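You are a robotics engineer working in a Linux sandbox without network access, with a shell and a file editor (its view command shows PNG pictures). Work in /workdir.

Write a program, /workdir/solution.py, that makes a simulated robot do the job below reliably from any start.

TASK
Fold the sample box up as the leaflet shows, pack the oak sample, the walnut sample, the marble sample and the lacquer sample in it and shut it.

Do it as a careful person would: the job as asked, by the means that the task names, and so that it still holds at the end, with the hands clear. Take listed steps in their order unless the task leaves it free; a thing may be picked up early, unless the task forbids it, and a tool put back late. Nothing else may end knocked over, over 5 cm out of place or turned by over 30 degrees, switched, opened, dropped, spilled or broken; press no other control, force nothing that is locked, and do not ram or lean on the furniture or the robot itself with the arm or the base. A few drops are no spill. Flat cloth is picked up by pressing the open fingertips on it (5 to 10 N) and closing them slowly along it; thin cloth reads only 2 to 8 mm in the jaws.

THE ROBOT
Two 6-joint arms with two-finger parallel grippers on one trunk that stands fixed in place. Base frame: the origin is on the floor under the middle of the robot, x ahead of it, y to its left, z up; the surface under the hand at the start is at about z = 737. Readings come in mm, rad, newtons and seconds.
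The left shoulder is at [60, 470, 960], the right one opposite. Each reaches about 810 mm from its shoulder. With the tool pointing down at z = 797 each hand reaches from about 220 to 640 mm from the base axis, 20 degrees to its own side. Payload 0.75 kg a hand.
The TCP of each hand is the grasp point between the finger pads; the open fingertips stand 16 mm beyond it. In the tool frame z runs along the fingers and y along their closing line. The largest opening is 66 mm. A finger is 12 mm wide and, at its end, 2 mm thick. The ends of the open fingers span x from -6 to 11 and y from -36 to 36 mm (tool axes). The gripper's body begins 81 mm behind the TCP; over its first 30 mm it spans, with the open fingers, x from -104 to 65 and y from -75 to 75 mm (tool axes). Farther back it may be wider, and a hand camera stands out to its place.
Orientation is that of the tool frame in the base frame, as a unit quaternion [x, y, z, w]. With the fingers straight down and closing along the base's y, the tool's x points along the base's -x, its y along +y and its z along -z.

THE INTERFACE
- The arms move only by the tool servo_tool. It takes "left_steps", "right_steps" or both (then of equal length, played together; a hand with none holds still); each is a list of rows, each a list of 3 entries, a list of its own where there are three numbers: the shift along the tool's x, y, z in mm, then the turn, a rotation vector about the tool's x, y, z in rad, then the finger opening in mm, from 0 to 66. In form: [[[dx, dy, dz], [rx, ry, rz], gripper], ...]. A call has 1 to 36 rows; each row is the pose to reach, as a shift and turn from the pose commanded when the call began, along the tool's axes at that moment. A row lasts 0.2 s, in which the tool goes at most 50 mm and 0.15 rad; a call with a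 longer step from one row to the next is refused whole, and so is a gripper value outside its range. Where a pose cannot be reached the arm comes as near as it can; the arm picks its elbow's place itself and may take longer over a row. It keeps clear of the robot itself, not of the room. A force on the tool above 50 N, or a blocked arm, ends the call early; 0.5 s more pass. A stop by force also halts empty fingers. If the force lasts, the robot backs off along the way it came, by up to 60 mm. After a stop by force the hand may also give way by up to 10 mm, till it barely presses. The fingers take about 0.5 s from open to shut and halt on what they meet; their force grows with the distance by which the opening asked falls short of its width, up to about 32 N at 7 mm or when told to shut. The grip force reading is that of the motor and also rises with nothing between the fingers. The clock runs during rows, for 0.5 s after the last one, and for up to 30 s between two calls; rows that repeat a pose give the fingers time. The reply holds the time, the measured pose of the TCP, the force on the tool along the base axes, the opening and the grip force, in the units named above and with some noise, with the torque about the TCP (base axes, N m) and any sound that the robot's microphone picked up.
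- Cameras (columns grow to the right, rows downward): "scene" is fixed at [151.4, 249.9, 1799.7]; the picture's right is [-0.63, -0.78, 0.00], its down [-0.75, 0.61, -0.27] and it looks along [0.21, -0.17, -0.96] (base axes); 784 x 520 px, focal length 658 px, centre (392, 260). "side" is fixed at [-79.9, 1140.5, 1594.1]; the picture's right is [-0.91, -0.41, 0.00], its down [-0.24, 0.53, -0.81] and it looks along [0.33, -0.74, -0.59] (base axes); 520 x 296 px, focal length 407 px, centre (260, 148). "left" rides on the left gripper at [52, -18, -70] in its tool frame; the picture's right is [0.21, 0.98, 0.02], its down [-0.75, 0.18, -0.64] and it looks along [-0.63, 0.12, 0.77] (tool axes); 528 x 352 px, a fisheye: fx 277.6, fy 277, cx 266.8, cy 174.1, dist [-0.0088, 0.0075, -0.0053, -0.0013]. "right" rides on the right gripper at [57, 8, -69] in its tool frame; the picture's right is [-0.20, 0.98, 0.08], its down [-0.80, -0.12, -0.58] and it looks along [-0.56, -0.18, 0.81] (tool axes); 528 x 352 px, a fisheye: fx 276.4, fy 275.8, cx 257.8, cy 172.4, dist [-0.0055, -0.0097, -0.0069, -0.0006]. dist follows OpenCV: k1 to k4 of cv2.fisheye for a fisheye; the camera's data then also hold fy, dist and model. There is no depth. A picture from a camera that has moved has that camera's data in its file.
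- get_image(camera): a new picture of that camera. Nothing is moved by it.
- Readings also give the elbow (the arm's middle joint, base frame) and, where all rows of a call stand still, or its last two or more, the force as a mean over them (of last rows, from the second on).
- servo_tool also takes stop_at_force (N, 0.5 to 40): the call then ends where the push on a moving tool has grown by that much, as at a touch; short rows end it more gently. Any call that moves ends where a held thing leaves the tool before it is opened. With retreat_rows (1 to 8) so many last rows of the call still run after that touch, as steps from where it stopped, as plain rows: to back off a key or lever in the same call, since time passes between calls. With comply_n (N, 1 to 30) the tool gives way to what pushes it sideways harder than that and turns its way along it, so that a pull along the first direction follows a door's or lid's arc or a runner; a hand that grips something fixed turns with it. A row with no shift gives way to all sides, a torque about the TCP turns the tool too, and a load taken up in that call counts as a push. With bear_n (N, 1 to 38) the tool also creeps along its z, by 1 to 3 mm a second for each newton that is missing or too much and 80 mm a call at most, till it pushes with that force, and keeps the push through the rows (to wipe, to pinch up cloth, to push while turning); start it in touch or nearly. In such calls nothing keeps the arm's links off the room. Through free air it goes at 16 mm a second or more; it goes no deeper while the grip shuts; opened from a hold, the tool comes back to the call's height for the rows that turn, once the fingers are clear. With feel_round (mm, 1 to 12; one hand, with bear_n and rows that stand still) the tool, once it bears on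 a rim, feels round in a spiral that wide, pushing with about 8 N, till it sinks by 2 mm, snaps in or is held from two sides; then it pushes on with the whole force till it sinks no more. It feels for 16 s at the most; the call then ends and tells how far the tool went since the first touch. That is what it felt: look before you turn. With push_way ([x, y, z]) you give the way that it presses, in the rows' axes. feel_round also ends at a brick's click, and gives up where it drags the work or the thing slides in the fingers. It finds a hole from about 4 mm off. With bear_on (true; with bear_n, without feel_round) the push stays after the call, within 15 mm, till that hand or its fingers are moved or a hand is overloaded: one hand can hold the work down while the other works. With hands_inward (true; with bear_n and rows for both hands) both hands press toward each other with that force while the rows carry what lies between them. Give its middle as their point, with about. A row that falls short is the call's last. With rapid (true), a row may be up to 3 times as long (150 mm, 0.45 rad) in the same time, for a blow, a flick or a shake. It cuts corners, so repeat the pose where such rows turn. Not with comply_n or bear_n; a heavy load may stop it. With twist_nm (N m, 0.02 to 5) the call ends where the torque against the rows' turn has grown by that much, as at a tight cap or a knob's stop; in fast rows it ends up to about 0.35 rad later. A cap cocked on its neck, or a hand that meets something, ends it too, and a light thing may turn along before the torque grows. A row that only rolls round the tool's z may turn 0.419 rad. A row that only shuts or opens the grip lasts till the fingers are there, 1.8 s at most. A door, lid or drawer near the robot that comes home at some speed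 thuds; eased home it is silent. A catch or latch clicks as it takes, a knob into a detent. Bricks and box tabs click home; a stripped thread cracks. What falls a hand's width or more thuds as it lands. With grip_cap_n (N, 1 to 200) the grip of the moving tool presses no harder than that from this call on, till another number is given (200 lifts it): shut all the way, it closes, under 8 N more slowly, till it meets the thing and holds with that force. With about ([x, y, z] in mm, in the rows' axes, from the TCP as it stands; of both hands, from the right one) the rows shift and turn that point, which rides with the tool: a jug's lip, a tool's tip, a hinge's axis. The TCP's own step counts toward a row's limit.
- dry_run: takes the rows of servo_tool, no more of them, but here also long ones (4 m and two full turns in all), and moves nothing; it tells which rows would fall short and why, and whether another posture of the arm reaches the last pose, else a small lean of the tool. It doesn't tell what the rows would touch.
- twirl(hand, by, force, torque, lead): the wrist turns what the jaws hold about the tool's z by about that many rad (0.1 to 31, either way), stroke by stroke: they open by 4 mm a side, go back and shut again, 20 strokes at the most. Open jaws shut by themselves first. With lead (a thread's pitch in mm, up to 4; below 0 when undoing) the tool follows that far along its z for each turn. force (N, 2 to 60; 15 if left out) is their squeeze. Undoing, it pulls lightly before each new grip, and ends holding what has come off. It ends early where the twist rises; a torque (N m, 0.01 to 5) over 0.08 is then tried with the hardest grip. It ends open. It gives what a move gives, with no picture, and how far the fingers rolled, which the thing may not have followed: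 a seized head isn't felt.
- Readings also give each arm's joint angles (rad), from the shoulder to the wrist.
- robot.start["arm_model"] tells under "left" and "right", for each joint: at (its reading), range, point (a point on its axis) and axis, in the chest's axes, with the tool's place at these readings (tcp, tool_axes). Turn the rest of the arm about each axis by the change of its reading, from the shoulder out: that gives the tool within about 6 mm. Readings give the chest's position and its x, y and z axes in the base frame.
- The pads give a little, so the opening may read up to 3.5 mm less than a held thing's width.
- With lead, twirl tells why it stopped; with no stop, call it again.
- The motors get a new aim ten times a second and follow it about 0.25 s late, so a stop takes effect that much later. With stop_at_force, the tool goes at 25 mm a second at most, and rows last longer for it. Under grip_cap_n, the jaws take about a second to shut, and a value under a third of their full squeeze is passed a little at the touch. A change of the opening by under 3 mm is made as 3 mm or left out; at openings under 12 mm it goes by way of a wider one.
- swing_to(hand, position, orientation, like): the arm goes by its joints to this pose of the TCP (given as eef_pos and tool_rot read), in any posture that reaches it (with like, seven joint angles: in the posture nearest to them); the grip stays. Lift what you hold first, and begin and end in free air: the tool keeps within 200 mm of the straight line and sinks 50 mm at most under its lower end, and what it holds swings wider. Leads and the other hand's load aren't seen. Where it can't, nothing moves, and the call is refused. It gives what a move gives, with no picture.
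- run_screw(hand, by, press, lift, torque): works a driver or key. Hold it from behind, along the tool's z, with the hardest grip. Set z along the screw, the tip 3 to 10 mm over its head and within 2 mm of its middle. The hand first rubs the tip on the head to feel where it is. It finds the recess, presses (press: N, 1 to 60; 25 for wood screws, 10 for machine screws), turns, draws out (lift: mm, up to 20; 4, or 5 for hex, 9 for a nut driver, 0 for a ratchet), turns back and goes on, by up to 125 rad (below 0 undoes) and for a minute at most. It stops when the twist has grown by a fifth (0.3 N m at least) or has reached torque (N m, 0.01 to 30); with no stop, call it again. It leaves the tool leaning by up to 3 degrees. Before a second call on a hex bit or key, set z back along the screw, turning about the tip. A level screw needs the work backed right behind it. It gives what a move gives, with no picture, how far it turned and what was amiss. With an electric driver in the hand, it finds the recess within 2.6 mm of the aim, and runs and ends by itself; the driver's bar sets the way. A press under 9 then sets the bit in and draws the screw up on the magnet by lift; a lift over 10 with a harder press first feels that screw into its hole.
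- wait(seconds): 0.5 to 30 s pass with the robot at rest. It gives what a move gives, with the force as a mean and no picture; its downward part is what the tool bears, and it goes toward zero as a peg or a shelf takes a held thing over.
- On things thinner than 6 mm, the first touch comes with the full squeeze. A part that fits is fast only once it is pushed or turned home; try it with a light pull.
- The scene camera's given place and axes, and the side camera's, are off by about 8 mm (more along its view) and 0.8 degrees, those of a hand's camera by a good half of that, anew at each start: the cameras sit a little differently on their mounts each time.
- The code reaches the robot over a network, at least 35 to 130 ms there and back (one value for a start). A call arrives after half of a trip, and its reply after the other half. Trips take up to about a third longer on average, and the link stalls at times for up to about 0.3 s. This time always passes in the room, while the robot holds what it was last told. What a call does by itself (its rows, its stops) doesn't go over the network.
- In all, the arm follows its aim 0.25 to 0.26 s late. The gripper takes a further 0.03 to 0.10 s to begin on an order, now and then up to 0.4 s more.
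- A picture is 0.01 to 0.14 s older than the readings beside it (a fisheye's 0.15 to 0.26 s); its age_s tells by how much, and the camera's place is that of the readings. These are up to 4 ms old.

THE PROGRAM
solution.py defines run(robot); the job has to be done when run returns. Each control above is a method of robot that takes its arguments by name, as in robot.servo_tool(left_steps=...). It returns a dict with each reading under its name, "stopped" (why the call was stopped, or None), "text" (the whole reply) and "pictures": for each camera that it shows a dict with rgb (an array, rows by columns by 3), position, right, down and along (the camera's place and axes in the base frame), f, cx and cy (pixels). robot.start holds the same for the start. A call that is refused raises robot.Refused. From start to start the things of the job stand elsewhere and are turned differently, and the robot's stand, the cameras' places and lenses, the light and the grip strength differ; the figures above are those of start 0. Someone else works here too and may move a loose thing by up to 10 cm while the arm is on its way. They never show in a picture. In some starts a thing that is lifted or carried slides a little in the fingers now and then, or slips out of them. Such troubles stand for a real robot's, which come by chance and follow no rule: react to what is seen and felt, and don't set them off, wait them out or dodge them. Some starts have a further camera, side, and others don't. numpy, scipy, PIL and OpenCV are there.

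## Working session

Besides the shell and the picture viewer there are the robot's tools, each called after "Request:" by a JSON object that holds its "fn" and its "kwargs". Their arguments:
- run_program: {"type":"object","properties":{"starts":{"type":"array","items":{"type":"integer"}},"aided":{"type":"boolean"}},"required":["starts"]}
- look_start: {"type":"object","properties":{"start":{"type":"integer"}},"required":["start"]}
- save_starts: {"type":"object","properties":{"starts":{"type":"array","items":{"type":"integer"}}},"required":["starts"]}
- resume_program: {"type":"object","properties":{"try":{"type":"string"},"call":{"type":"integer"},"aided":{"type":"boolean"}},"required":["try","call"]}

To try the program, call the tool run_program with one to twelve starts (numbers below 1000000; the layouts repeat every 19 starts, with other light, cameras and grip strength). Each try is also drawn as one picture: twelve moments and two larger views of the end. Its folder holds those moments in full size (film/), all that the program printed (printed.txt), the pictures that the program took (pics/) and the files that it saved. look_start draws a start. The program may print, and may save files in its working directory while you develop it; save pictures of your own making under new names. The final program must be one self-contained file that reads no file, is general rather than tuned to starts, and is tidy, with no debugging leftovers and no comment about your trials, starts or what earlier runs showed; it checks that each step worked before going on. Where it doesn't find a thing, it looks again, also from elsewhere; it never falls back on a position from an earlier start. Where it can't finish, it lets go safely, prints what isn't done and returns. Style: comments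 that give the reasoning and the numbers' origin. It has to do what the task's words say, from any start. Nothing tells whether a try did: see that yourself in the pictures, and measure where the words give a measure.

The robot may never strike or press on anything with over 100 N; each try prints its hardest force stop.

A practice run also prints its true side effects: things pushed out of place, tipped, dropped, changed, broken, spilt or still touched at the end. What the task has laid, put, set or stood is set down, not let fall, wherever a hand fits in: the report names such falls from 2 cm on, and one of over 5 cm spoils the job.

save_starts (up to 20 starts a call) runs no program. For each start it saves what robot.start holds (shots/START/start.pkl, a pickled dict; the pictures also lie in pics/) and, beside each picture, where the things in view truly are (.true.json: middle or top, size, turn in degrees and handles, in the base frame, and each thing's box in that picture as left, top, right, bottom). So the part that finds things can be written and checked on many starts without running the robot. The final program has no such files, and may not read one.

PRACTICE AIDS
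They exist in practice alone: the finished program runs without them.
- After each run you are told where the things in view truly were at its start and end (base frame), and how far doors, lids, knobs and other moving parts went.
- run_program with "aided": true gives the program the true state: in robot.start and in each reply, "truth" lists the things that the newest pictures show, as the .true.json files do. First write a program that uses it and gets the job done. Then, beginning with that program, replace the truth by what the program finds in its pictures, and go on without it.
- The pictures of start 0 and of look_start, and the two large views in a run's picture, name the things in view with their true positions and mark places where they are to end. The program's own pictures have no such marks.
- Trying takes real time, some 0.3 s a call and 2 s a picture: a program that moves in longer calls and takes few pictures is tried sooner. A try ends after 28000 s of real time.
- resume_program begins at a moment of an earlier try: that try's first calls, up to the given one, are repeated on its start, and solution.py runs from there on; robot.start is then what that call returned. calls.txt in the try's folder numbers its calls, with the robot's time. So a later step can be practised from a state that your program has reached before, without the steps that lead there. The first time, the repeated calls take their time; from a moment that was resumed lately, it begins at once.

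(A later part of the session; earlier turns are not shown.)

View /workdir/tmp/leaf0.png

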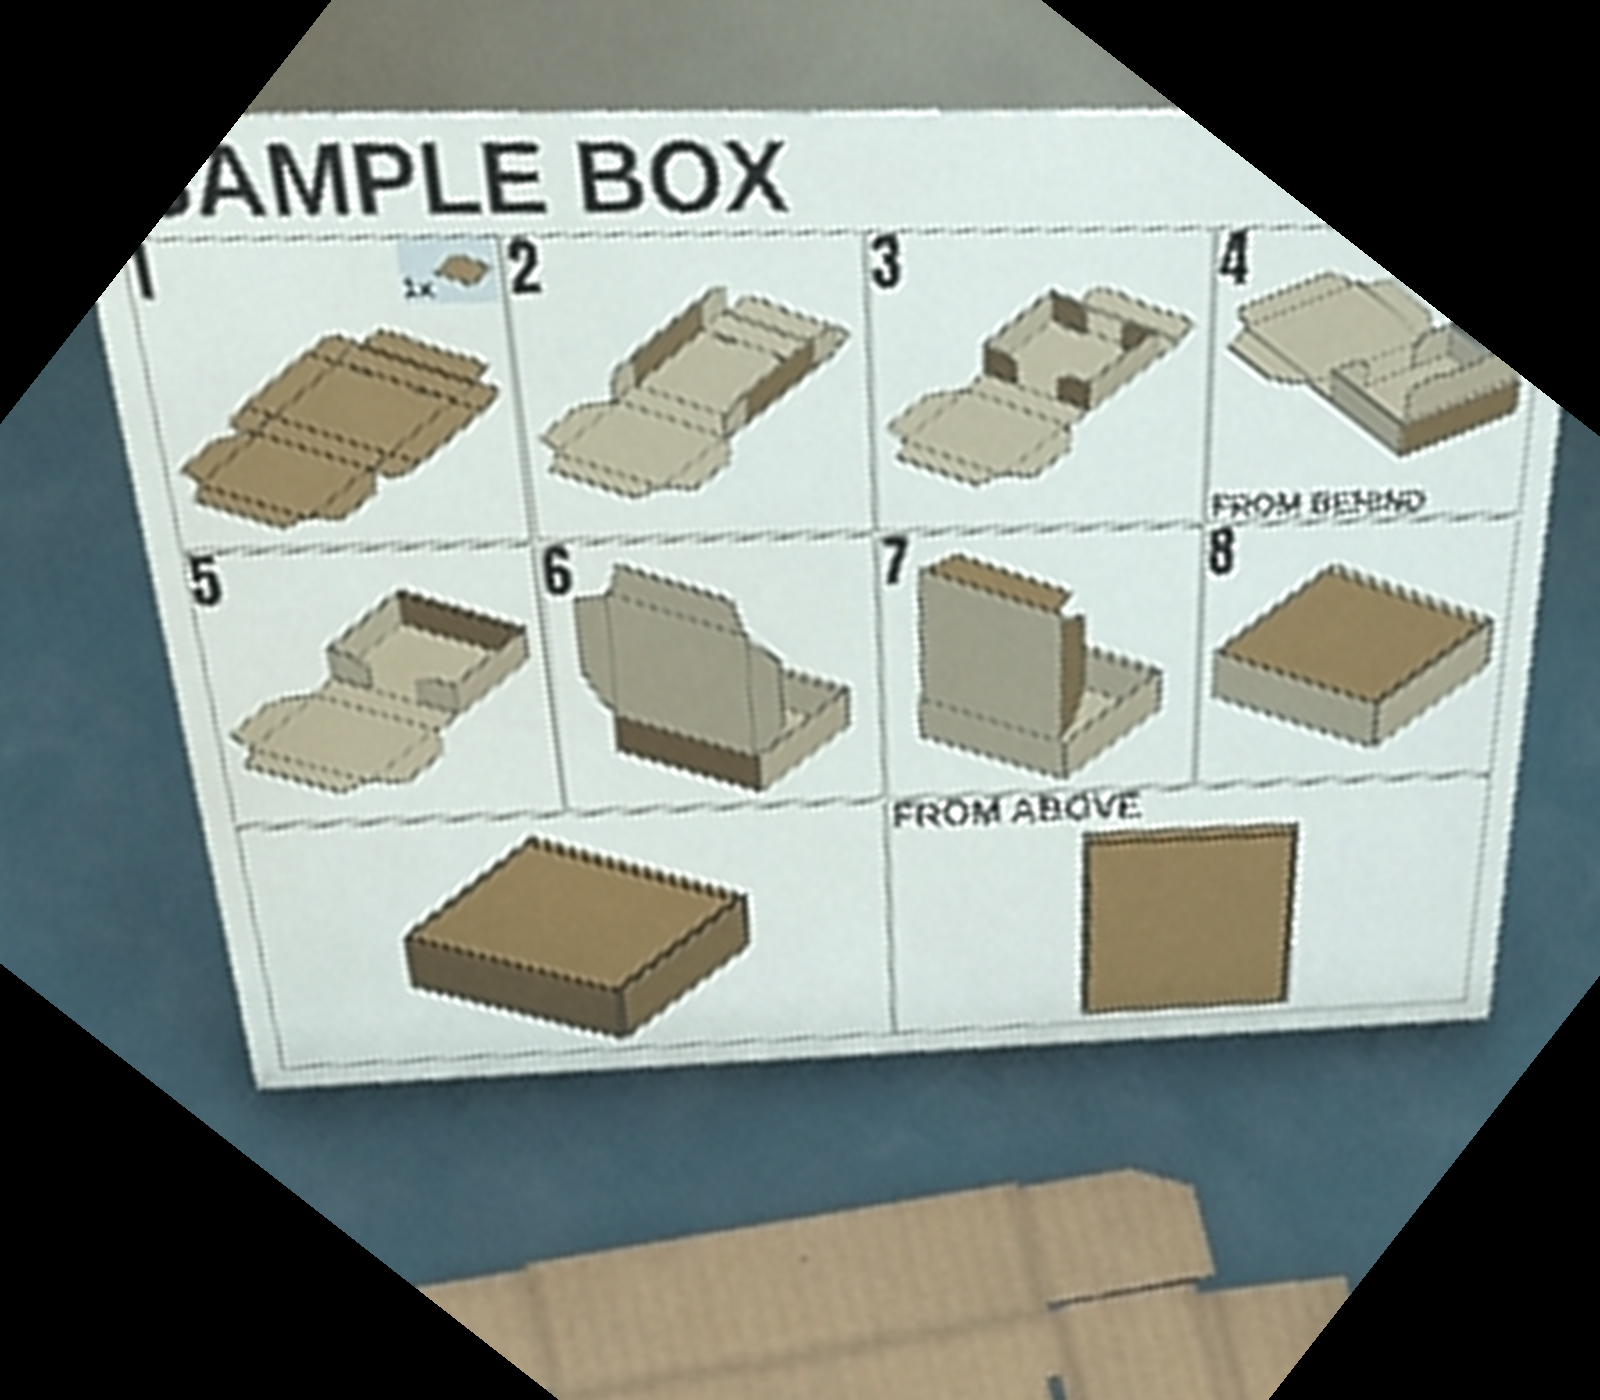

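View /workdir/tmp/sheet_c.png

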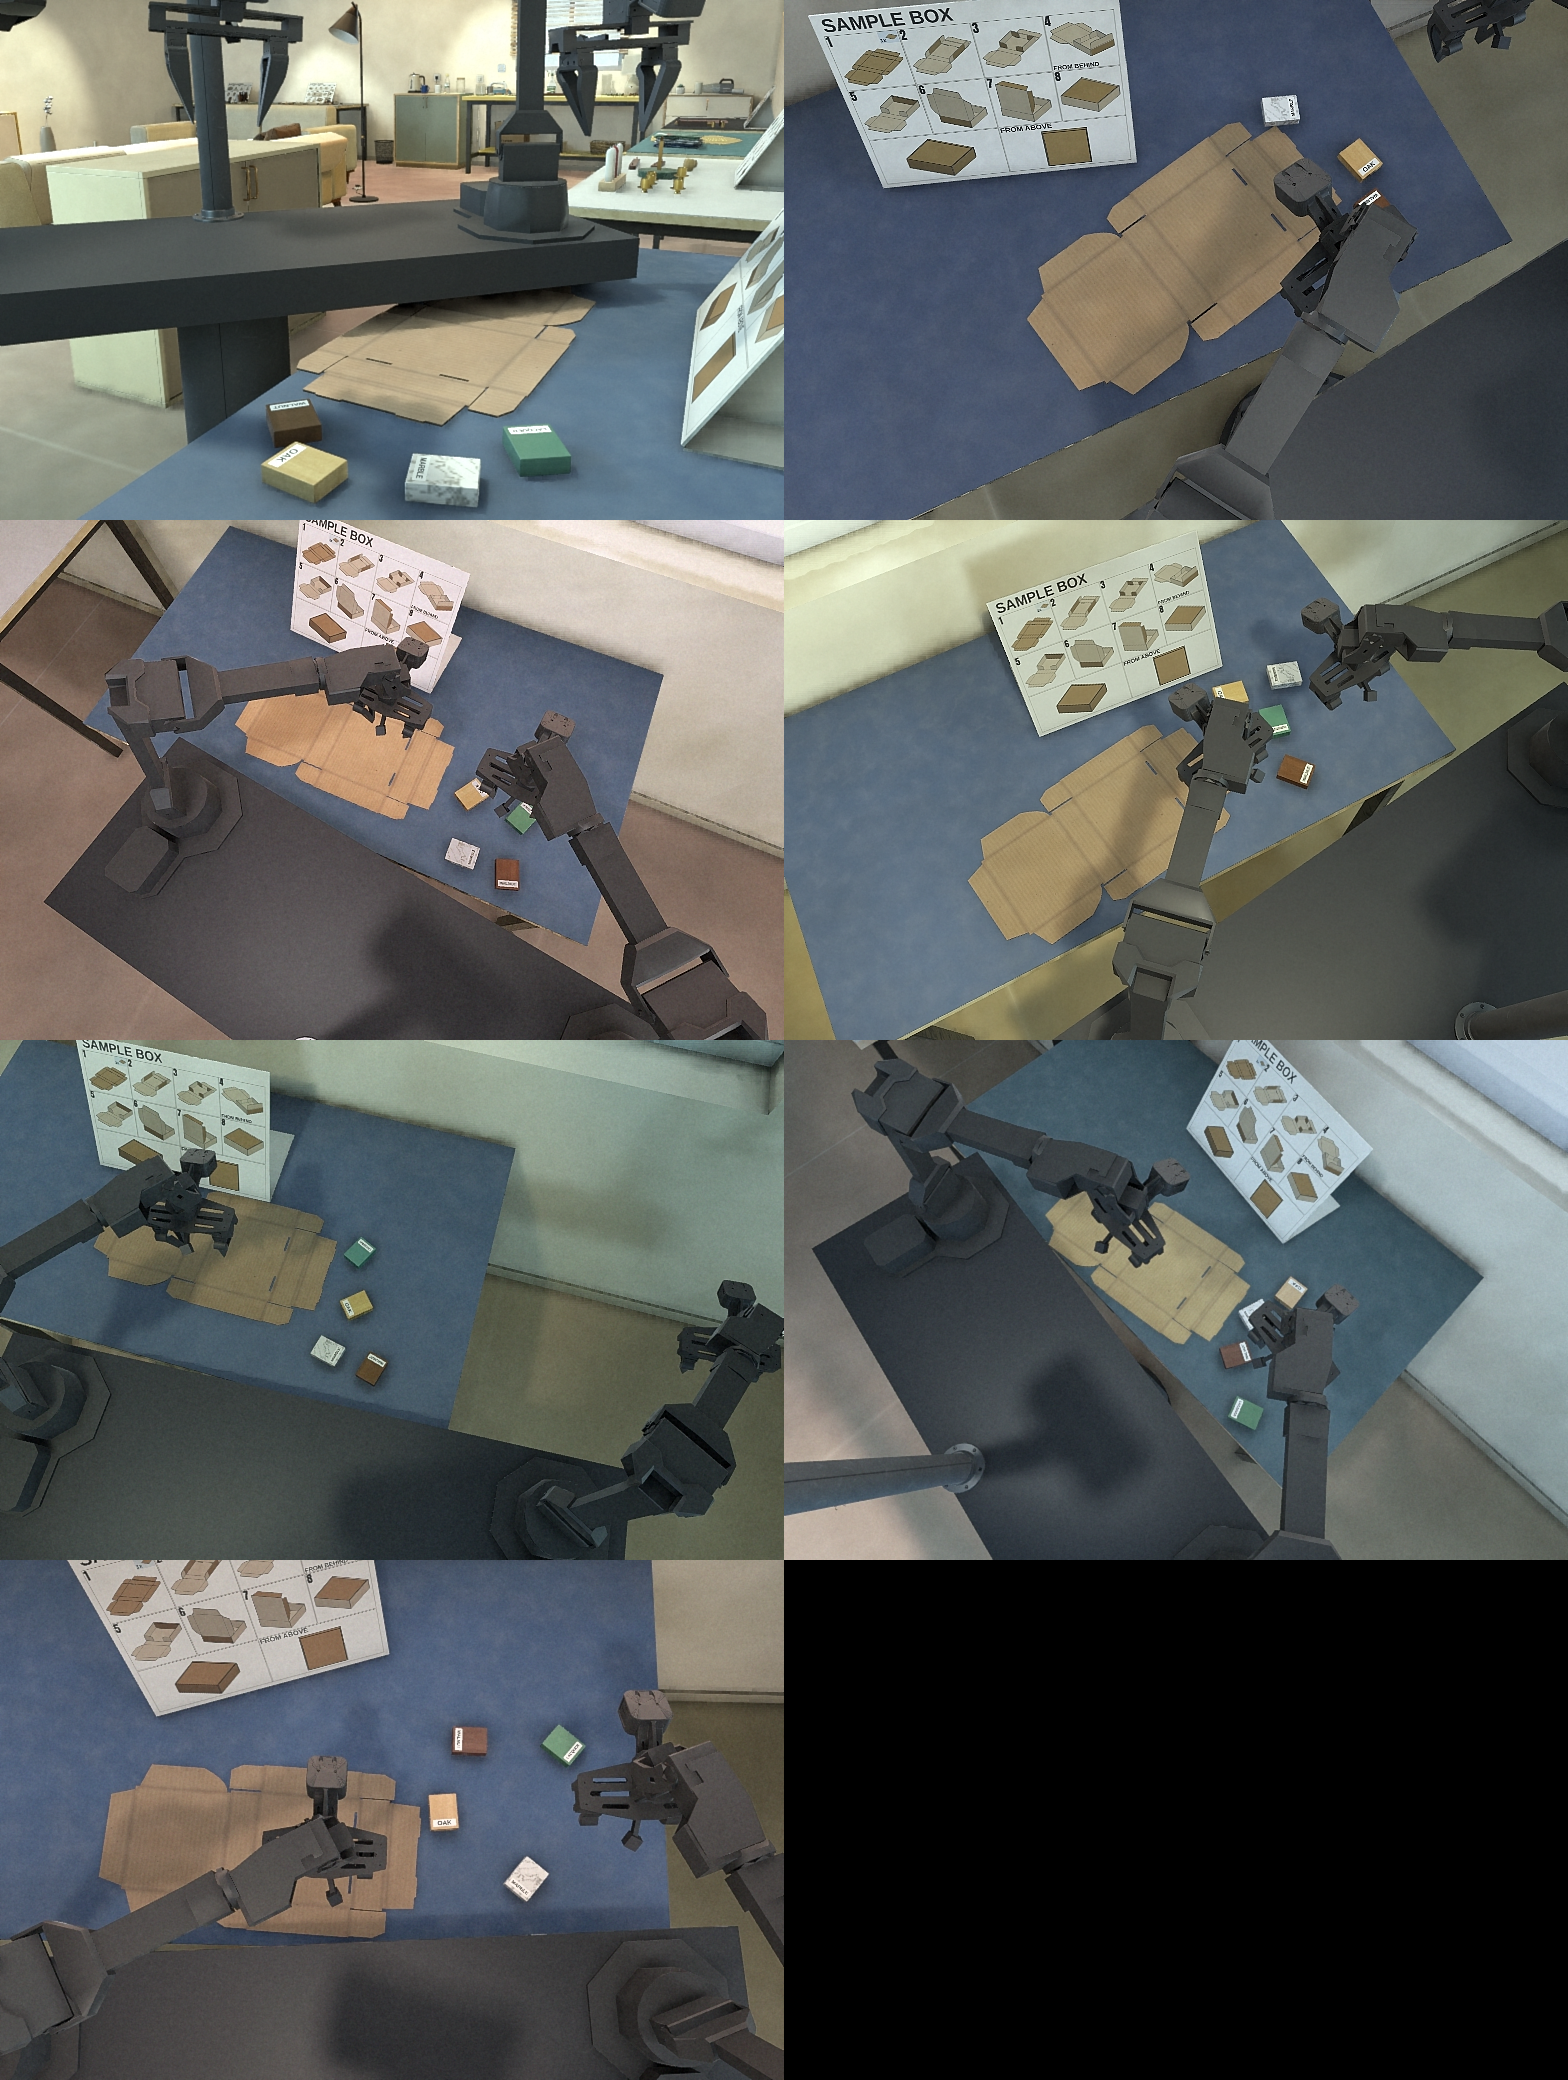

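```bash
mkdir -p /workdir/dev && cd /workdir && cat > dev/lib0.py <<'E'
import time, pickle
import numpy as np, cv2
from scipy.spatial.transform import Rotation as Rot

def unit(v):
    v=np.asarray(v,float); return v/np.linalg.norm(v)
def rotv(v): return Rot.from_rotvec(v).as_matrix()
def rvec(R): return Rot.from_matrix(R).as_rotvec()
def Rz(a): return rotv([0,0,a])
def frame(z,y):
    z=unit(z); y=np.asarray(y,float); y=unit(y-z*(y@z)); return np.column_stack([np.cross(y,z),y,z])
DOWN=frame([0,0,-1],[0,1,0])
rad=np.radians

class Bot:
    def __init__(s,robot):
        s.r=robot; s.last=robot.start
        s.cmd={h:s.meas(h) for h in('left','right')}
        s.grip={h:min(66,max(0,s.last[h+'_width'])) for h in('left','right')}
        s.log=[]
    def meas(s,h):
        return np.array(s.last[h+'_eef_pos'],float),Rot.from_quat(s.last[h+'_tool_rot']).as_matrix()
    def interp(s,h,wps,step,astep):
        p,R=s.cmd[h]; g=s.grip[h]; out=[]
        for w in wps:
            p1=p if w[0] is None else np.array(w[0],float); R1=R if w[1] is None else w[1]; g1=g if len(w)<3 or w[2] is None else w[2]
            rv=rvec(R.T@R1); n=max(1,int(np.ceil(max(np.linalg.norm(p1-p)/step,np.linalg.norm(rv)/astep))))
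            for i in range(1,n+1): out.append((p+(p1-p)*i/n,R@rotv(rv*i/n),g1))
            p,R,g=p1,R1,g1
        return out
    def go(s,left=None,right=None,step=35,astep=0.13,hold=0,**kw):
        P={h:s.interp(h,w,step,astep) for h,w in(('left',left),('right',right)) if w}
        n=max(len(v) for v in P.values())+hold
        for v in P.values(): v+= [v[-1]]*(n-len(v))
        for i in range(0,n,36):
            a={}
            for h,v in P.items():
                p,R=s.cmd[h]
                a[h+'_steps']=[[(R.T@(q-p)).tolist(),rvec(R.T@Q).tolist(),float(g)] for q,Q,g in v[i:i+36]]
            s.last=s.r.servo_tool(**a,**kw)
            for h,v in P.items():
                q,Q,g=v[i:i+36][-1]; s.cmd[h]=(q,Q); s.grip[h]=g
            if s.last['stopped']:
                print('STOP',s.last['stopped']); return False
        return True
E
cat > dev/e1.py <<'E'
def run(robot):
    b=Bot(robot)
    print([k for k in robot.start])
    t=time.time()
    b.go(left=[([400,350,950],DOWN)],right=[([400,-100,900],DOWN)])
    print(time.time()-t); print(b.last['text']); print([k for k in b.last], list(b.last['pictures']))
    print(b.last.get('truth'))
    for c in('left','right','scene'):
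        t=time.time(); r=robot.get_image(camera=c); print(time.time()-t,[k for k in r]); print([x['name'] for x in r.get('truth',[])] if isinstance(r.get('truth'),list) else r.get('truth'))
    print(r['text'])
    b.go(left=[([380,450,900],DOWN)])
    r=robot.get_image(camera='left'); print(r.get('truth'))
    r=robot.dry_run(left_steps=[[[0,0,50],[0,0,0],30],[[-700,0,50],[0,0,0],30]]); print({k:v for k,v in r.items()})
    b.go(left=[([480,230,790],DOWN,0)],hold=3); print(b.last['text'])
    b.go(left=[([480,230,735],DOWN,0)],step=3,stop_at_force=6); print(b.last['text'])
    r=robot.servo_tool(left_steps=[[[0,0,0],[0,0,0],0]]*3); print(r['text'])
    r=robot.servo_tool(left_steps=[[[0,0,-20],[0,0,0],0]]*3); print(r['text'])
    r=robot.get_image(camera='left')
    r=robot.get_image(camera='right')
    r=robot.get_image(camera='side')
E
cat dev/lib0.py dev/e1.py > solution.py
```

```text
(no output)
```

Request:
{"fn": "run_program", "kwargs": {"starts": [0], "aided": true}}

```text
start 0: the program ran to its end; ended at 13 s after 14 calls; force stops 0; side effects: none; picture: runs/002_start0/film.png
truly, at the start (base frame, mm): sample box middle [489.0, 228.0, 738.0], turned 12.0 degrees; oak sample middle [308.0, -141.0, 746.0], turned -9.0 degrees; sample box inside top [489.0, 229.0, 740.0], turned 12.0 degrees; walnut sample middle [508.0, -53.0, 746.0], turned 55.0 degrees; marble sample middle [348.0, -17.0, 746.0], turned -122.0 degrees; lacquer sample middle [447.0, -187.0, 746.0], turned -153.0 degrees; sample box left front ear middle [400.0, 93.0, 738.0], turned to -0.0 degrees (shut 90.0, open 0.0); sample box left side middle [376.0, 203.0, 738.0], turned to 0.0 degrees (shut 90.0, open 0.0); sample box inner wall middle [523.0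, 66.0, 738.0], turned to 0.0 degrees (shut 90.0, open 0.0); sample box wall top middle [518.0, 93.0, 738.0], turned to -0.0 degrees (shut 90.0, open 0.0); sample box front wall middle [512.0, 119.0, 738.0], turned to -0.0 degrees (shut 90.0, open 0.0); sample box left back ear middle [353.0, 311.0, 738.0], turned to 0.0 degrees (shut 90.0, open 0.0); sample box back wall middle [466.0, 336.0, 738.0], turned to -0.0 degrees (shut 90.0, open 0.0)
truly, at the end (base frame, mm): sample box middle [489.0, 228.0, 738.0], turned 12.0 degrees; oak sample middle [308.0, -141.0, 746.0], turned -9.0 degrees; sample box inside top [488.0, 229.0, 740.0], turned 12.0 degrees; walnut sample middle [508.0, -53.0, 746.0], turned 55.0 degrees; marble sample middle [348.0, -17.0, 746.0], turned -122.0 degrees; lacquer sample middle [447.0, -187.0, 746.0], turned -153.0 degrees; sample box left side middle [376.0, 203.0, 738.0], turned to 0.0 degrees (shut 90.0, open 0.0); sample box back wall middle [466.0, 336.0, 738.0], turned to 0.0 degrees (shut 90.0, open 0.0); sample box front wall middle [512.0, 119.0, 738.0], turned to 0.0 degrees (shut 90.0, open 0.0); sample box right side middle [602.0, 252.0, 738.0], turned to 0.0 degrees (shut 90.0, open 0.0); sample box left back ear middle [353.0, 311.0, 738.0], turned to 0.0 degrees (shut 90.0, open 0.0); sample box wall top middle [518.0, 93.0, 738.0], turned to -0.0 degrees (shut 90.0, open 0.0); sample box left front ear middle [399.0, 94.0, 738.0], turned to 0.0 degrees (shut 90.0, open 0.0); sample box right back ear middle [579.0, 360.0, 738.0], turned to 0.0 degrees (shut 90.0, open 0.0); sample box inner wall middle [523.0, 66.0, 738.0], turned to -0.0 degrees (shut 90.0, open 0.0); sample box right front ear middle [625.0, 142.0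, 738.0], turned to 0.0 degrees (shut 90.0, open 0.0)
truly, parts that move: sample box left front ear turns from 90 (shut) to 0 (open) degrees: -0 at the start, -0 to -0 on the way, 0 at the end; sample box left side turns from 90 (shut) to 0 (open) degrees: 0 at the start, 0 to 0 on the way, 0 at the end; sample box inner wall turns from 90 (shut) to 0 (open) degrees: 0 at the start, 0 to 0 on the way, -0 at the end; sample box wall top turns from 90 (shut) to 0 (open) degrees: -0 at the start, -0 to -0 on the way, -0 at the end; sample box front wall turns from 90 (shut) to 0 (open) degrees: -0 at the start, -0 to -0 on the way, 0 at the end; sample box left back ear turns from 90 (shut) to 0 (open) degrees: 0 at the start, 0 to 0 on the way, 0 at the end; sample box back wall turns from 90 (shut) to 0 (open) degrees: -0 at the start, -0 to -0 on the way, 0 at the end; sample box left lid wing turns from 90 (shut) to 0 (open) degrees: 0 at the start, 0 to 0 on the way, 0 at the end
rce: [-4.9, 4.1, 0.8]
left_wrist_torque: [-0.15, -0.19, 0.04]
left_width: 0.0
left_grip_force: 24.8
left_joint angles: [0.518, 0.745, 0.0, 1.491, 0.014, 0.913, 0.51]
left_elbow: [275.0, 347.9, 1140.2]
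right_eef_pos: [399.6, -101.7, 902.9]
right_tool_rot: [0.001, 1.0, -0.003, -0.001]
right_force: [-2.0, -2.7, 0.2]
right_wrist_torque: [0.15, -0.03, 0.01]
right_width: 65.9
right_grip_force: 0.0
right_joint angles: [0.827, 0.571, 0.0, 1.262, -0.002, 1.314, 0.827]
right_elbow: [203.9, -314.0, 1180.0]
left joints allow a turn about the tool's z of: [3.491, -2.443]
chest position: [-0.0, 0.0, 959.8]
chest axes: [[1.0, 0.0, 0.0], [0.0, 1.0, 0.0], [0.0, 0.0, 1.0]]
stopped in row 16 (left hand): the force on the tool changed by as much as was asked; the commanded pose now lies on the row's line, as far along as the tool got
t: 11.7
left_eef_pos: [477.8, 229.4, 755.5]
left_tool_rot: [-0.001, 1.0, -0.003, -0.005]
left_force: [-4.9, 3.5, 0.4]
left_mean force: [-5.53, 3.28, -0.21]
left_wrist_torque: [-0.19, -0.19, -0.04]
left_width: 0.0
left_grip_force: 25.0
left_joint angles: [0.518, 0.745, 0.0, 1.491, 0.014, 0.913, 0.51]
left_elbow: [275.0, 347.9, 1140.2]
right_eef_pos: [399.6, -101.7, 902.9]
right_tool_rot: [0.001, 1.0, -0.003, -0.001]
right_force: [-2.5, -3.2, -0.7]
right_mean force: [-1.98, -2.74, -0.73]
right_wrist_torque: [0.1, -0.02, 0.01]
right_width: 65.9
right_grip_force: 0.0
right_joint angles: [0.827, 0.571, 0.0, 1.262, -0.002, 1.314, 0.827]
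right_elbow: [203.9, -314.0, 1180.0]
left joints allow a turn about the tool's z of: [3.491, -2.443]
chest position: [-0.0, 0.0, 959.8]
chest axes: [[1.0, 0.0, 0.0], [0.0, 1.0, 0.0], [0.0, 0.0, 1.0]]
t: 12.8
left_eef_pos: [472.3, 232.1, 760.8]
left_tool_rot: [-0.001, 1.0, 0.004, -0.018]
left_force: [0.3, 0.5, -5.3]
left_mean force: [0.24, 0.42, -5.93]
left_wrist_torque: [-0.15, -0.21, 0.02]
left_width: 0.0
left_grip_force: 25.2
left_joint angles: [0.518, 0.735, 0.0, 1.491, 0.016, 0.953, 0.51]
left_elbow: [273.1, 349.0, 1142.9]
right_eef_pos: [399.6, -101.7, 902.9]
right_tool_rot: [0.001, 1.0, -0.003, -0.001]
right_force: [-2.5, -3.3, -0.9]
right_mean force: [-2.1, -2.73, -1.01]
right_wrist_torque: [0.12, -0.05, 0.0]
right_width: 65.9
right_grip_force: 0.1
right_joint angles: [0.827, 0.571, 0.0, 1.262, -0.002, 1.314, 0.827]
right_elbow: [203.9, -314.0, 1180.0]
left joints allow a turn about the tool's z of: [3.491, -2.443]
chest position: [-0.0, 0.0, 959.8]
chest axes: [[1.0, 0.0, 0.0], [0.0, 1.0, 0.0], [0.0, 0.0, 1.0]]
```

```bash
cd /workdir; ls -R runs/002_start0 | head -50; cat runs/002_start0/calls.txt | cut -c1-200; grep -v -E "^(right_|chest)" runs/002_start0/printed.txt | cut -c1-900 | head -60
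```

```text
runs/002_start0:
calls.txt
film
film.png
pics
printed.txt
solution.py

runs/002_start0/film:
00_0s.png
01_0s.png
02_3s.png
03_3s.png
04_3s.png
05_3s.png
06_11s.png
07_11s.png
08_11s.png
09_11s.png
10_13s.png
11_13s.png

runs/002_start0/pics:
000_left.json
000_left.png
000_right.json
000_right.png
000_scene.json
000_scene.png
000_side.json
000_side.png
002_left.json
002_left.png
003_right.json
003_right.png
004_scene.json
004_scene.png
006_left.json
006_left.png
013_left.json
013_left.png
014_right.json
014_right.png
015_side.json
015_side.png
1 2.4 s servo_tool
2 2.4 s get_image
3 2.5 s get_image
4 2.5 s get_image
5 3.9 s servo_tool
6 4.0 s get_image
7 4.0 s dry_run
8 6.8 s servo_tool
9 10.5 s servo_tool
10 11.7 s servo_tool
11 12.8 s servo_tool
12 12.8 s get_image
13 12.9 s get_image
14 13.0 s get_image
['stopped', 'text', 't', 'left_eef_pos', 'left_tool_rot', 'left_force', 'left_wrist_torque', 'left_width', 'left_grip_force', 'left_joint angles', 'left_elbow', 'right_eef_pos', 'right_tool_rot', 'right_force', 'right_wrist_torque', 'right_width', 'right_grip_force', 'right_joint angles', 'right_elbow', 'chest position', 'chest axes', 'truth', 'pictures', 'arm_model']
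0.9391229152679443
t: 2.4
left_eef_pos: [399.6, 347.3, 955.1]
left_tool_rot: [0.001, 1.0, -0.006, 0.003]
left_force: [1.7, -1.2, 3.5]
left_wrist_torque: [0.13, 0.23, 0.02]
left_width: 65.9
left_grip_force: 0.1
left_joint angles: [0.342, 0.058, 0.0, 1.857, 0.01, 1.216, 0.337]
left_elbow: [132.1, 444.0, 1256.3]
left joints allow a turn about the tool's z of: [3.316, -2.618]
right joints allow a turn about the tool's z of: [2.094, -3.84]
['stopped', 'text', 't', 'left_eef_pos', 'left_tool_rot', 'left_force', 'left_wrist_torque', 'left_width', 'left_grip_force', 'left_joint angles', 'left_elbow', 'right_eef_pos', 'right_tool_rot', 'right_force', 'right_wrist_torque', 'right_width', 'right_grip_force', 'right_joint angles', 'right_elbow', "left joints allow a turn about the tool's z of", "right joints allow a turn about the tool's z of", 'chest position', 'chest axes', 'truth', 'pictures'] []
[{'name': 'sample box', 'centre': [489.0, 228.0, 738.0], 'size': [183.0, 173.0, 3.0], 'yaw': 12.0, 'tilt': 0, 'foot_top_z': [737.0, 740.0]}, {'name': 'oak sample', 'centre': [308.0, -141.0, 746.0], 'size': [51.0, 66.0, 17.0], 'yaw': -9.0, 'tilt': 0, 'foot_top_z': [737.0, 754.0]}, {'name': 'sample box inside', 'top': [489.0, 229.0, 740.0], 'size': [156.0, 136.0], 'yaw': 12.0}, {'name': 'walnut sample', 'centre': [508.0, -53.0, 746.0], 'size': [51.0, 66.0, 17.0], 'yaw': 55.0, 'tilt': 0, 'foot_top_z': [737.0, 754.0]}, {'name': 'marble sample', 'centre': [348.0, -17.0, 746.0], 'size': [51.0, 66.0, 17.0], 'yaw': -122.0, 'tilt': 0, 'foot_top_z': [737.0, 754.0]}, {'name': 'lacquer sample', 'centre': [447.0, -187.0, 746.0], 'size': [51.0, 66.0, 17.0], 'yaw': -153.0, 'tilt': 0, 'foot_top_z': [737.0, 754.0]}, {'name': 'sample box left back ear', 'centre': [353.0, 311.0, 738.0], 'handles': [[358.0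,
0.6959903240203857 ['stopped', 'text', 'taken', 'truth', 'pictures']
['sample box', 'oak sample', 'sample box inside', 'walnut sample', 'marble sample', 'lacquer sample', 'sample box left back ear', 'sample box back wall', 'sample box left lid wing', 'sample box lid', 'sample box left front ear', 'sample box left side', 'sample box inner wall', 'sample box wall top', 'sample box right back ear', 'sample box right lid wing']
0.4785151481628418 ['stopped', 'text', 'taken', 'truth', 'pictures']
['sample box', 'oak sample', 'sample box inside', 'walnut sample', 'marble sample', 'lacquer sample', 'sample box left back ear', 'sample box back wall', 'sample box left lid wing', 'sample box lid', 'sample box left front ear', 'sample box left side', 'sample box inner wall', 'sample box wall top', 'sample box right back ear', 'sample box right lid wing']
0.4127228260040283 ['stopped', 'text', 'taken', 'truth', 'pictures']
['sample box', 'oak sample', 'sample box inside', 'walnut sample', 'marble sample', 'lacquer sample', 'sample box left back ear', 'sample box back wall', 'sample box left lid wing', 'sample box lid', 'sample box left front ear', 'sample box left side', 'sample box inner wall', 'sample box wall top', 'sample box right back ear', 'sample box right lid wing']
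taken
[{'name': 'sample box', 'centre': [489.0, 228.0, 738.0], 'size': [183.0, 173.0, 3.0], 'yaw': 12.0, 'tilt': 0, 'foot_top_z': [737.0, 740.0]}, {'name': 'oak sample', 'centre': [308.0, -141.0, 746.0], 'size': [51.0, 66.0, 17.0], 'yaw': -9.0, 'tilt': 0, 'foot_top_z': [737.0, 754.0]}, {'name': 'sample box inside', 'top': [489.0, 229.0, 740.0], 'size': [156.0, 136.0], 'yaw': 12.0}, {'name': 'walnut sample', 'centre': [508.0, -53.0, 746.0], 'size': [51.0, 66.0, 17.0], 'yaw': 55.0, 'tilt': 0, 'foot_top_z': [737.0, 754.0]}, {'name': 'marble sample', 'centre': [348.0, -17.0, 746.0], 'size': [51.0, 66.0, 17.0], 'yaw': -122.0, 'tilt': 0, 'foot_top_z': [737.0, 754.0]}, {'name': 'lacquer sample', 'centre': [447.0, -187.0, 746.0], 'size': [51.0, 66.0, 17.0], 'yaw': -153.0, 'tilt': 0, 'foot_top_z': [737.0, 754.0]}, {'name': 'sample box left lid wing', 'centre': [340.0, 420.0, 738.0], 'handles': [[324.0,
{'stopped': None, 'text': 'left hand would fall short: row 2 (row 2: joint 2 at its end (1 is at the shoulder); short by 421.0 mm and 0.0 rad; no clear posture reaches the last pose from here)', 'left hand would fall short': 'row 2 (row 2: joint 2 at its end (1 is at the shoulder); short by 421.0 mm and 0.0 rad; no clear posture reaches the last pose from here)', 'truth': [{'name': 'sample box', 'centre': [489.0, 228.0, 738.0], 'size': [183.0, 173.0, 3.0], 'yaw': 12.0, 'tilt': 0, 'foot_top_z': [737.0, 740.0]}, {'name': 'oak sample', 'centre': [308.0, -141.0, 746.0], 'size': [51.0, 66.0, 17.0], 'yaw': -9.0, 'tilt': 0, 'foot_top_z': [737.0, 754.0]}, {'name': 'sample box inside', 'top': [489.0, 229.0, 740.0], 'size': [156.0, 136.0], 'yaw': 12.0}, {'name': 'walnut sample', 'centre': [508.0, -53.0, 746.0], 'size': [51.0, 66.0, 17.0], 'yaw': 55.0, 'tilt': 0, 'foot_top_z': [737.0, 754.0]},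 {'na
t: 6.8
left_eef_pos: [478.6, 229.5, 791.8]
left_tool_rot: [-0.001, 1.0, -0.009, -0.002]
left_force: [-8.8, 6.1, 1.6]
left_mean force: [-9.02, 5.18, 1.32]
left_wrist_torque: [-0.18, -0.2, 0.01]
left_width: 0.0
left_grip_force: 24.3
left_joint angles: [0.515, 0.668, 0.0, 1.494, 0.021, 0.976, 0.504]
left_elbow: [262.2, 356.1, 1159.0]
left joints allow a turn about the tool's z of: [3.491, -2.443]
STOP stopped in row 16 (left hand): the force on the tool changed by as much as was asked; the commanded pose now lies on the row's line, as far along as the tool got
t: 10.5
left_eef_pos: [477.9, 229.4, 755.5]
left_tool_rot: [-0.001, 1.0, -0.003, -0.005]
left_force: [-4.9, 4.1, 0.8]
left_wrist_torque: [-0.15, -0.19, 0.04]
left_width: 0.0
left_grip_force: 24.8
left_joint angles: [0.518, 0.745, 0.0, 1.491, 0.014, 0.913, 0.51]
left_elbow: [275.0, 347.9, 1140.2]
left joints allow a turn about the tool's z of: [3.491, -2.443]
stopped in row 16 (left hand): the force on the tool changed by as much as was asked; the commanded pose now lies on the row's line, as far along as the tool got
t: 11.7
left_eef_pos: [477.8, 229.4, 755.5]
left_tool_rot: [-0.001, 1.0, -0.003, -0.005]
left_force: [-4.9, 3.5, 0.4]
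left_mean force: [-5.53, 3.28, -0.21]
left_wrist_torque: [-0.19, -0.19, -0.04]
left_width: 0.0
left_grip_force: 25.0
left_joint angles: [0.518, 0.745, 0.0, 1.491, 0.014, 0.913, 0.51]
left_elbow: [275.0, 347.9, 1140.2]
left joints allow a turn about the tool's z of: [3.491, -2.443]
t: 12.8
left_eef_pos: [472.3, 232.1, 760.8]
```

```bash
cd /workdir; cat > dev/sheet.py <<'E'
import sys
from PIL import Image, ImageDraw
out=sys.argv[1]; cols=int(sys.argv[2]); w=int(sys.argv[3]); fs=sys.argv[4:]
h=w*2//3
W=Image.new('RGB',(w*cols,h*((len(fs)+cols-1)//cols)))
for k,f in enumerate(fs):
    crop=None
    if '@' in f: f,c=f.split('@'); crop=tuple(map(int,c.split(',')))
    im=Image.open(f).convert('RGB')
    if crop: im=im.crop(crop)
    s=min(w/im.width,h/im.height); im=im.resize((int(im.width*s),int(im.height*s)),Image.LANCZOS)
    ImageDraw.Draw(im).text((3,3),f.split('/')[-1][:-4],fill=(255,255,0))
    W.paste(im,((k%cols)*w,(k//cols)*h))
W.save(out)
E
P=runs/002_start0/pics; python3 dev/sheet.py tmp/s.png 2 700 $P/002_left.png $P/006_left.png $P/013_left.png $P/014_right.png
```

```text
(no output)
```

View /workdir/tmp/s.png

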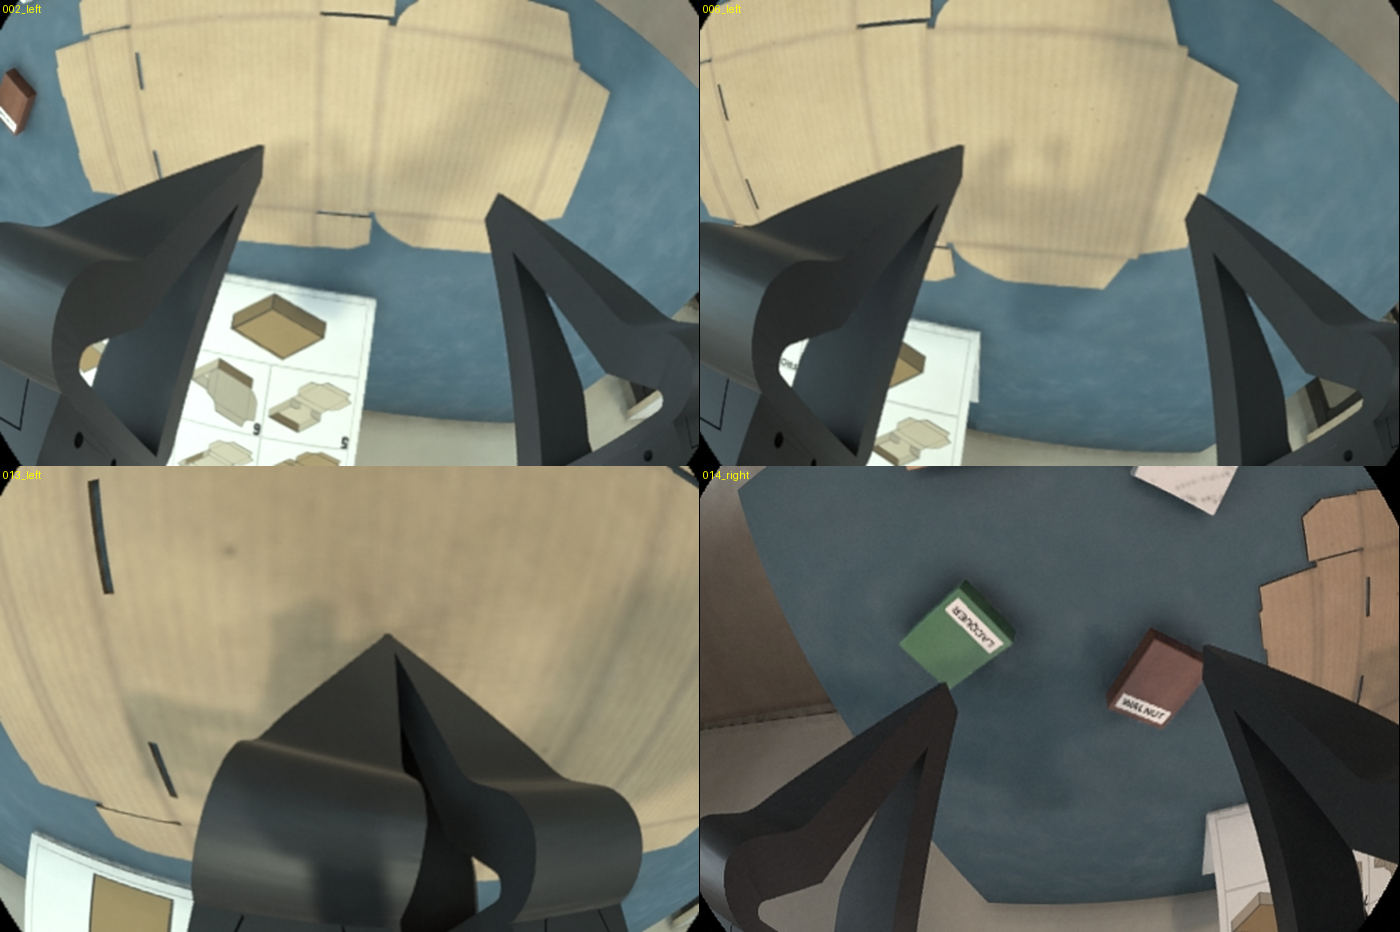

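```bash
cd /workdir; cat > dev/cam.py <<'E'
import numpy as np, cv2, json
from PIL import Image
def load(path):
    c=json.load(open(path[:-4]+'.json')); c['rgb']=np.array(Image.open(path).convert('RGB')); return c
def project(c,P):
    R=np.array([c['right'],c['down'],c['along']]); q=(np.asarray(P,float)-np.array(c['position']))@R.T
    if c.get('model')=='fisheye':
        r=np.hypot(q[...,0],q[...,1]); th=np.arctan2(r,q[...,2]); k=c['dist']
        d=th*(1+k[0]*th**2+k[1]*th**4+k[2]*th**6+k[3]*th**8)/np.maximum(r,1e-9)
    else: d=1/q[...,2]
    return np.stack([c['cx']+c['f']*q[...,0]*d,c['cy']+c.get('fy',c['f'])*q[...,1]*d],-1)
E
cat > tmp/rect.py <<'E'
import sys; sys.path.insert(0,'dev')
from cam import *
import glob
for f in glob.glob('shots/*/pics/000_s*.json'):
    if 'true' in f: continue
    c=json.load(open(f))
    if 'dist' in c: print(f,c)
c=load('runs/002_start0/pics/000_scene.png')
c=load('shots/4/pics/000_scene.png')
T={t['name']:t for t in json.load(open('shots/4/pics/000_scene.true.json'))['things']}
b=T['sample box']; a=np.radians(b['yaw']); s=2.6
yy,xx=np.meshgrid(np.arange(-220,380,1/s),np.arange(-170,170,1/s))
P=np.stack([b['centre'][0]+xx*np.cos(a)-yy*np.sin(a),b['centre'][1]+xx*np.sin(a)+yy*np.cos(a),0*xx+b['centre'][2]+1.5],-1)
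uv=project(c,P).astype(np.float32)
im=cv2.remap(c['rgb'],uv[...,0],uv[...,1],cv2.INTER_CUBIC)
Image.fromarray(im).save('tmp/s.png')
E
python3 tmp/rect.py; for i in 0 1 2 3 5 9; do cat shots/$i/pics/000_left.json | cut -c150-; echo; done
```

```text
6, "cx": 266.8, "cy": 174.1, "fy": 277.0, "dist": [-0.0088, 0.0075, -0.0053, -0.0013], "model": "fisheye", "age_s": 0.16}

.8, "cx": 277.2, "cy": 172.0, "fy": 269.2, "dist": [-0.0159, 0.0101, -0.0077, -0.001], "model": "fisheye", "age_s": 0.242}

8.2, "cx": 268.6, "cy": 169.9, "fy": 257.6, "dist": [0.0125, -0.0003, -0.0058, -0.0002], "model": "fisheye", "age_s": 0.188}

50.3, "cx": 273.4, "cy": 178.0, "fy": 249.7, "dist": [0.0573, 0.0076, -0.0052, -0.0007], "model": "fisheye", "age_s": 0.236}

7.7, "cx": 264.9, "cy": 171.9, "fy": 257.1, "dist": [0.0022, 0.0157, -0.0068, -0.0011], "model": "fisheye", "age_s": 0.185}

9.8, "cx": 260.0, "cy": 167.4, "fy": 279.2, "dist": [-0.0198, -0.0006, -0.0056, -0.0008], "model": "fisheye", "age_s": 0.186}
```

View /workdir/tmp/s.png

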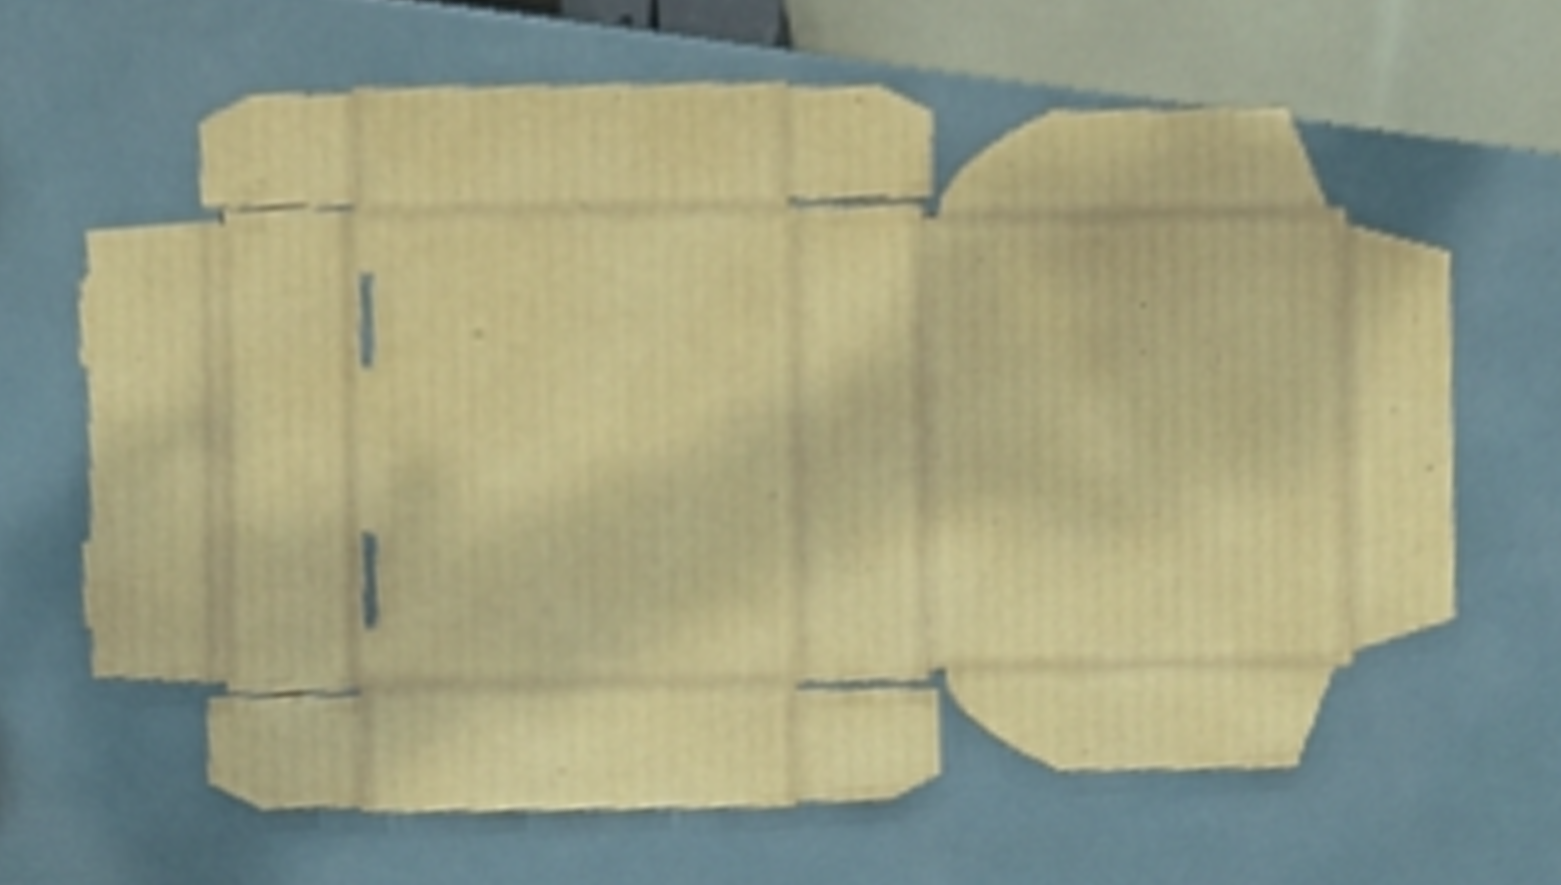

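```bash
cd /workdir; cat > dev/kin0.py <<'E'
J6=[0,1,3,4,5,6]
class Kin:
    def __init__(s,start,h):
        m=start['arm_model'][h]; c=np.array(start['chest position'],float)
        s.q0=np.array(m['at'])[J6]; s.rng=np.array(m['range'])[J6]
        s.pt=np.array(m['point'])[J6]+c; s.ax=np.array([unit(a) for a in np.array(m['axis'])[J6]])
        s.p0=np.array(m['tcp'])+c; s.R0=Rot.from_matrix(np.array(m['tool_axes']).T).as_matrix()
    def fk(s,q,full=False):
        R=np.eye(3); t=np.zeros(3); A=[];P=[]
        Q=Rot.from_rotvec(s.ax*(q-s.q0)[:,None]).as_matrix()
        for i in range(6):
            A.append(R@s.ax[i]); P.append(R@s.pt[i]+t)
            t=t+R@(s.pt[i]-Q[i]@s.pt[i]); R=R@Q[i]
        p=R@s.p0+t
        if full:
            A=np.array(A);P=np.array(P)
            return p,R@s.R0,np.vstack([np.cross(A,p-P).T,A.T]),P
        return p,R@s.R0
    def ik(s,p,R,q):
        q=np.array(q,float); W=np.array([1,1,1,200,200,200.])
        for _ in range(40):
            p1,R1,J,_=s.fk(q,True); e=np.r_[p-p1,rvec(R@R1.T)]*W
            if np.abs(e).max()<0.01: break
            J=J*W[:,None]; d=np.linalg.solve(J.T@J+4*np.eye(6),J.T@e); q+=d*min(1,0.4/np.abs(d).max())
        return q
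E
cat > dev/e2.py <<'E'
def run(robot):
    b=Bot(robot); K={h:Kin(robot.start,h) for h in('left','right')}
    rs=np.random.RandomState(1); log=[]
    def rec(tag):
        log.append(dict(tag=tag,cmd=dict(b.cmd),r={k:v for k,v in b.last.items() if k not in('pictures','truth','text')}))
    for n in range(8):
        T={}
        for h,sg in(('left',1),('right',-1)):
            p=np.array([rs.uniform(350,520),sg*rs.uniform(170,300),rs.uniform(850,950)])
            R=rotv([-sg*rs.uniform(0,0.7),-rs.uniform(0,0.4),0])@DOWN
            T[h]=(p,R)
        b.go(left=[T['left']],right=[T['right']],hold=2); rec('big')
        q={h:K[h].ik(*T[h],np.array(b.last[h+'_joint angles'])[J6]) for h in T}
        for k in range(7):
            sc=rs.choice([0.01,0.03,0.06])
            for h in T: q[h]=q[h]+rs.uniform(-1,1,6)*sc
            b.go(left=[K['left'].fk(q['left'])],right=[K['right'].fk(q['right'])],step=rs.choice([5,30]),hold=2); rec('small')
    pickle.dump((log,{k:v for k,v in robot.start.items() if k!='pictures'}),open('log.pkl','wb'))
E
cat dev/lib0.py dev/kin0.py dev/e2.py > solution.py
```

```text
(no output)
```

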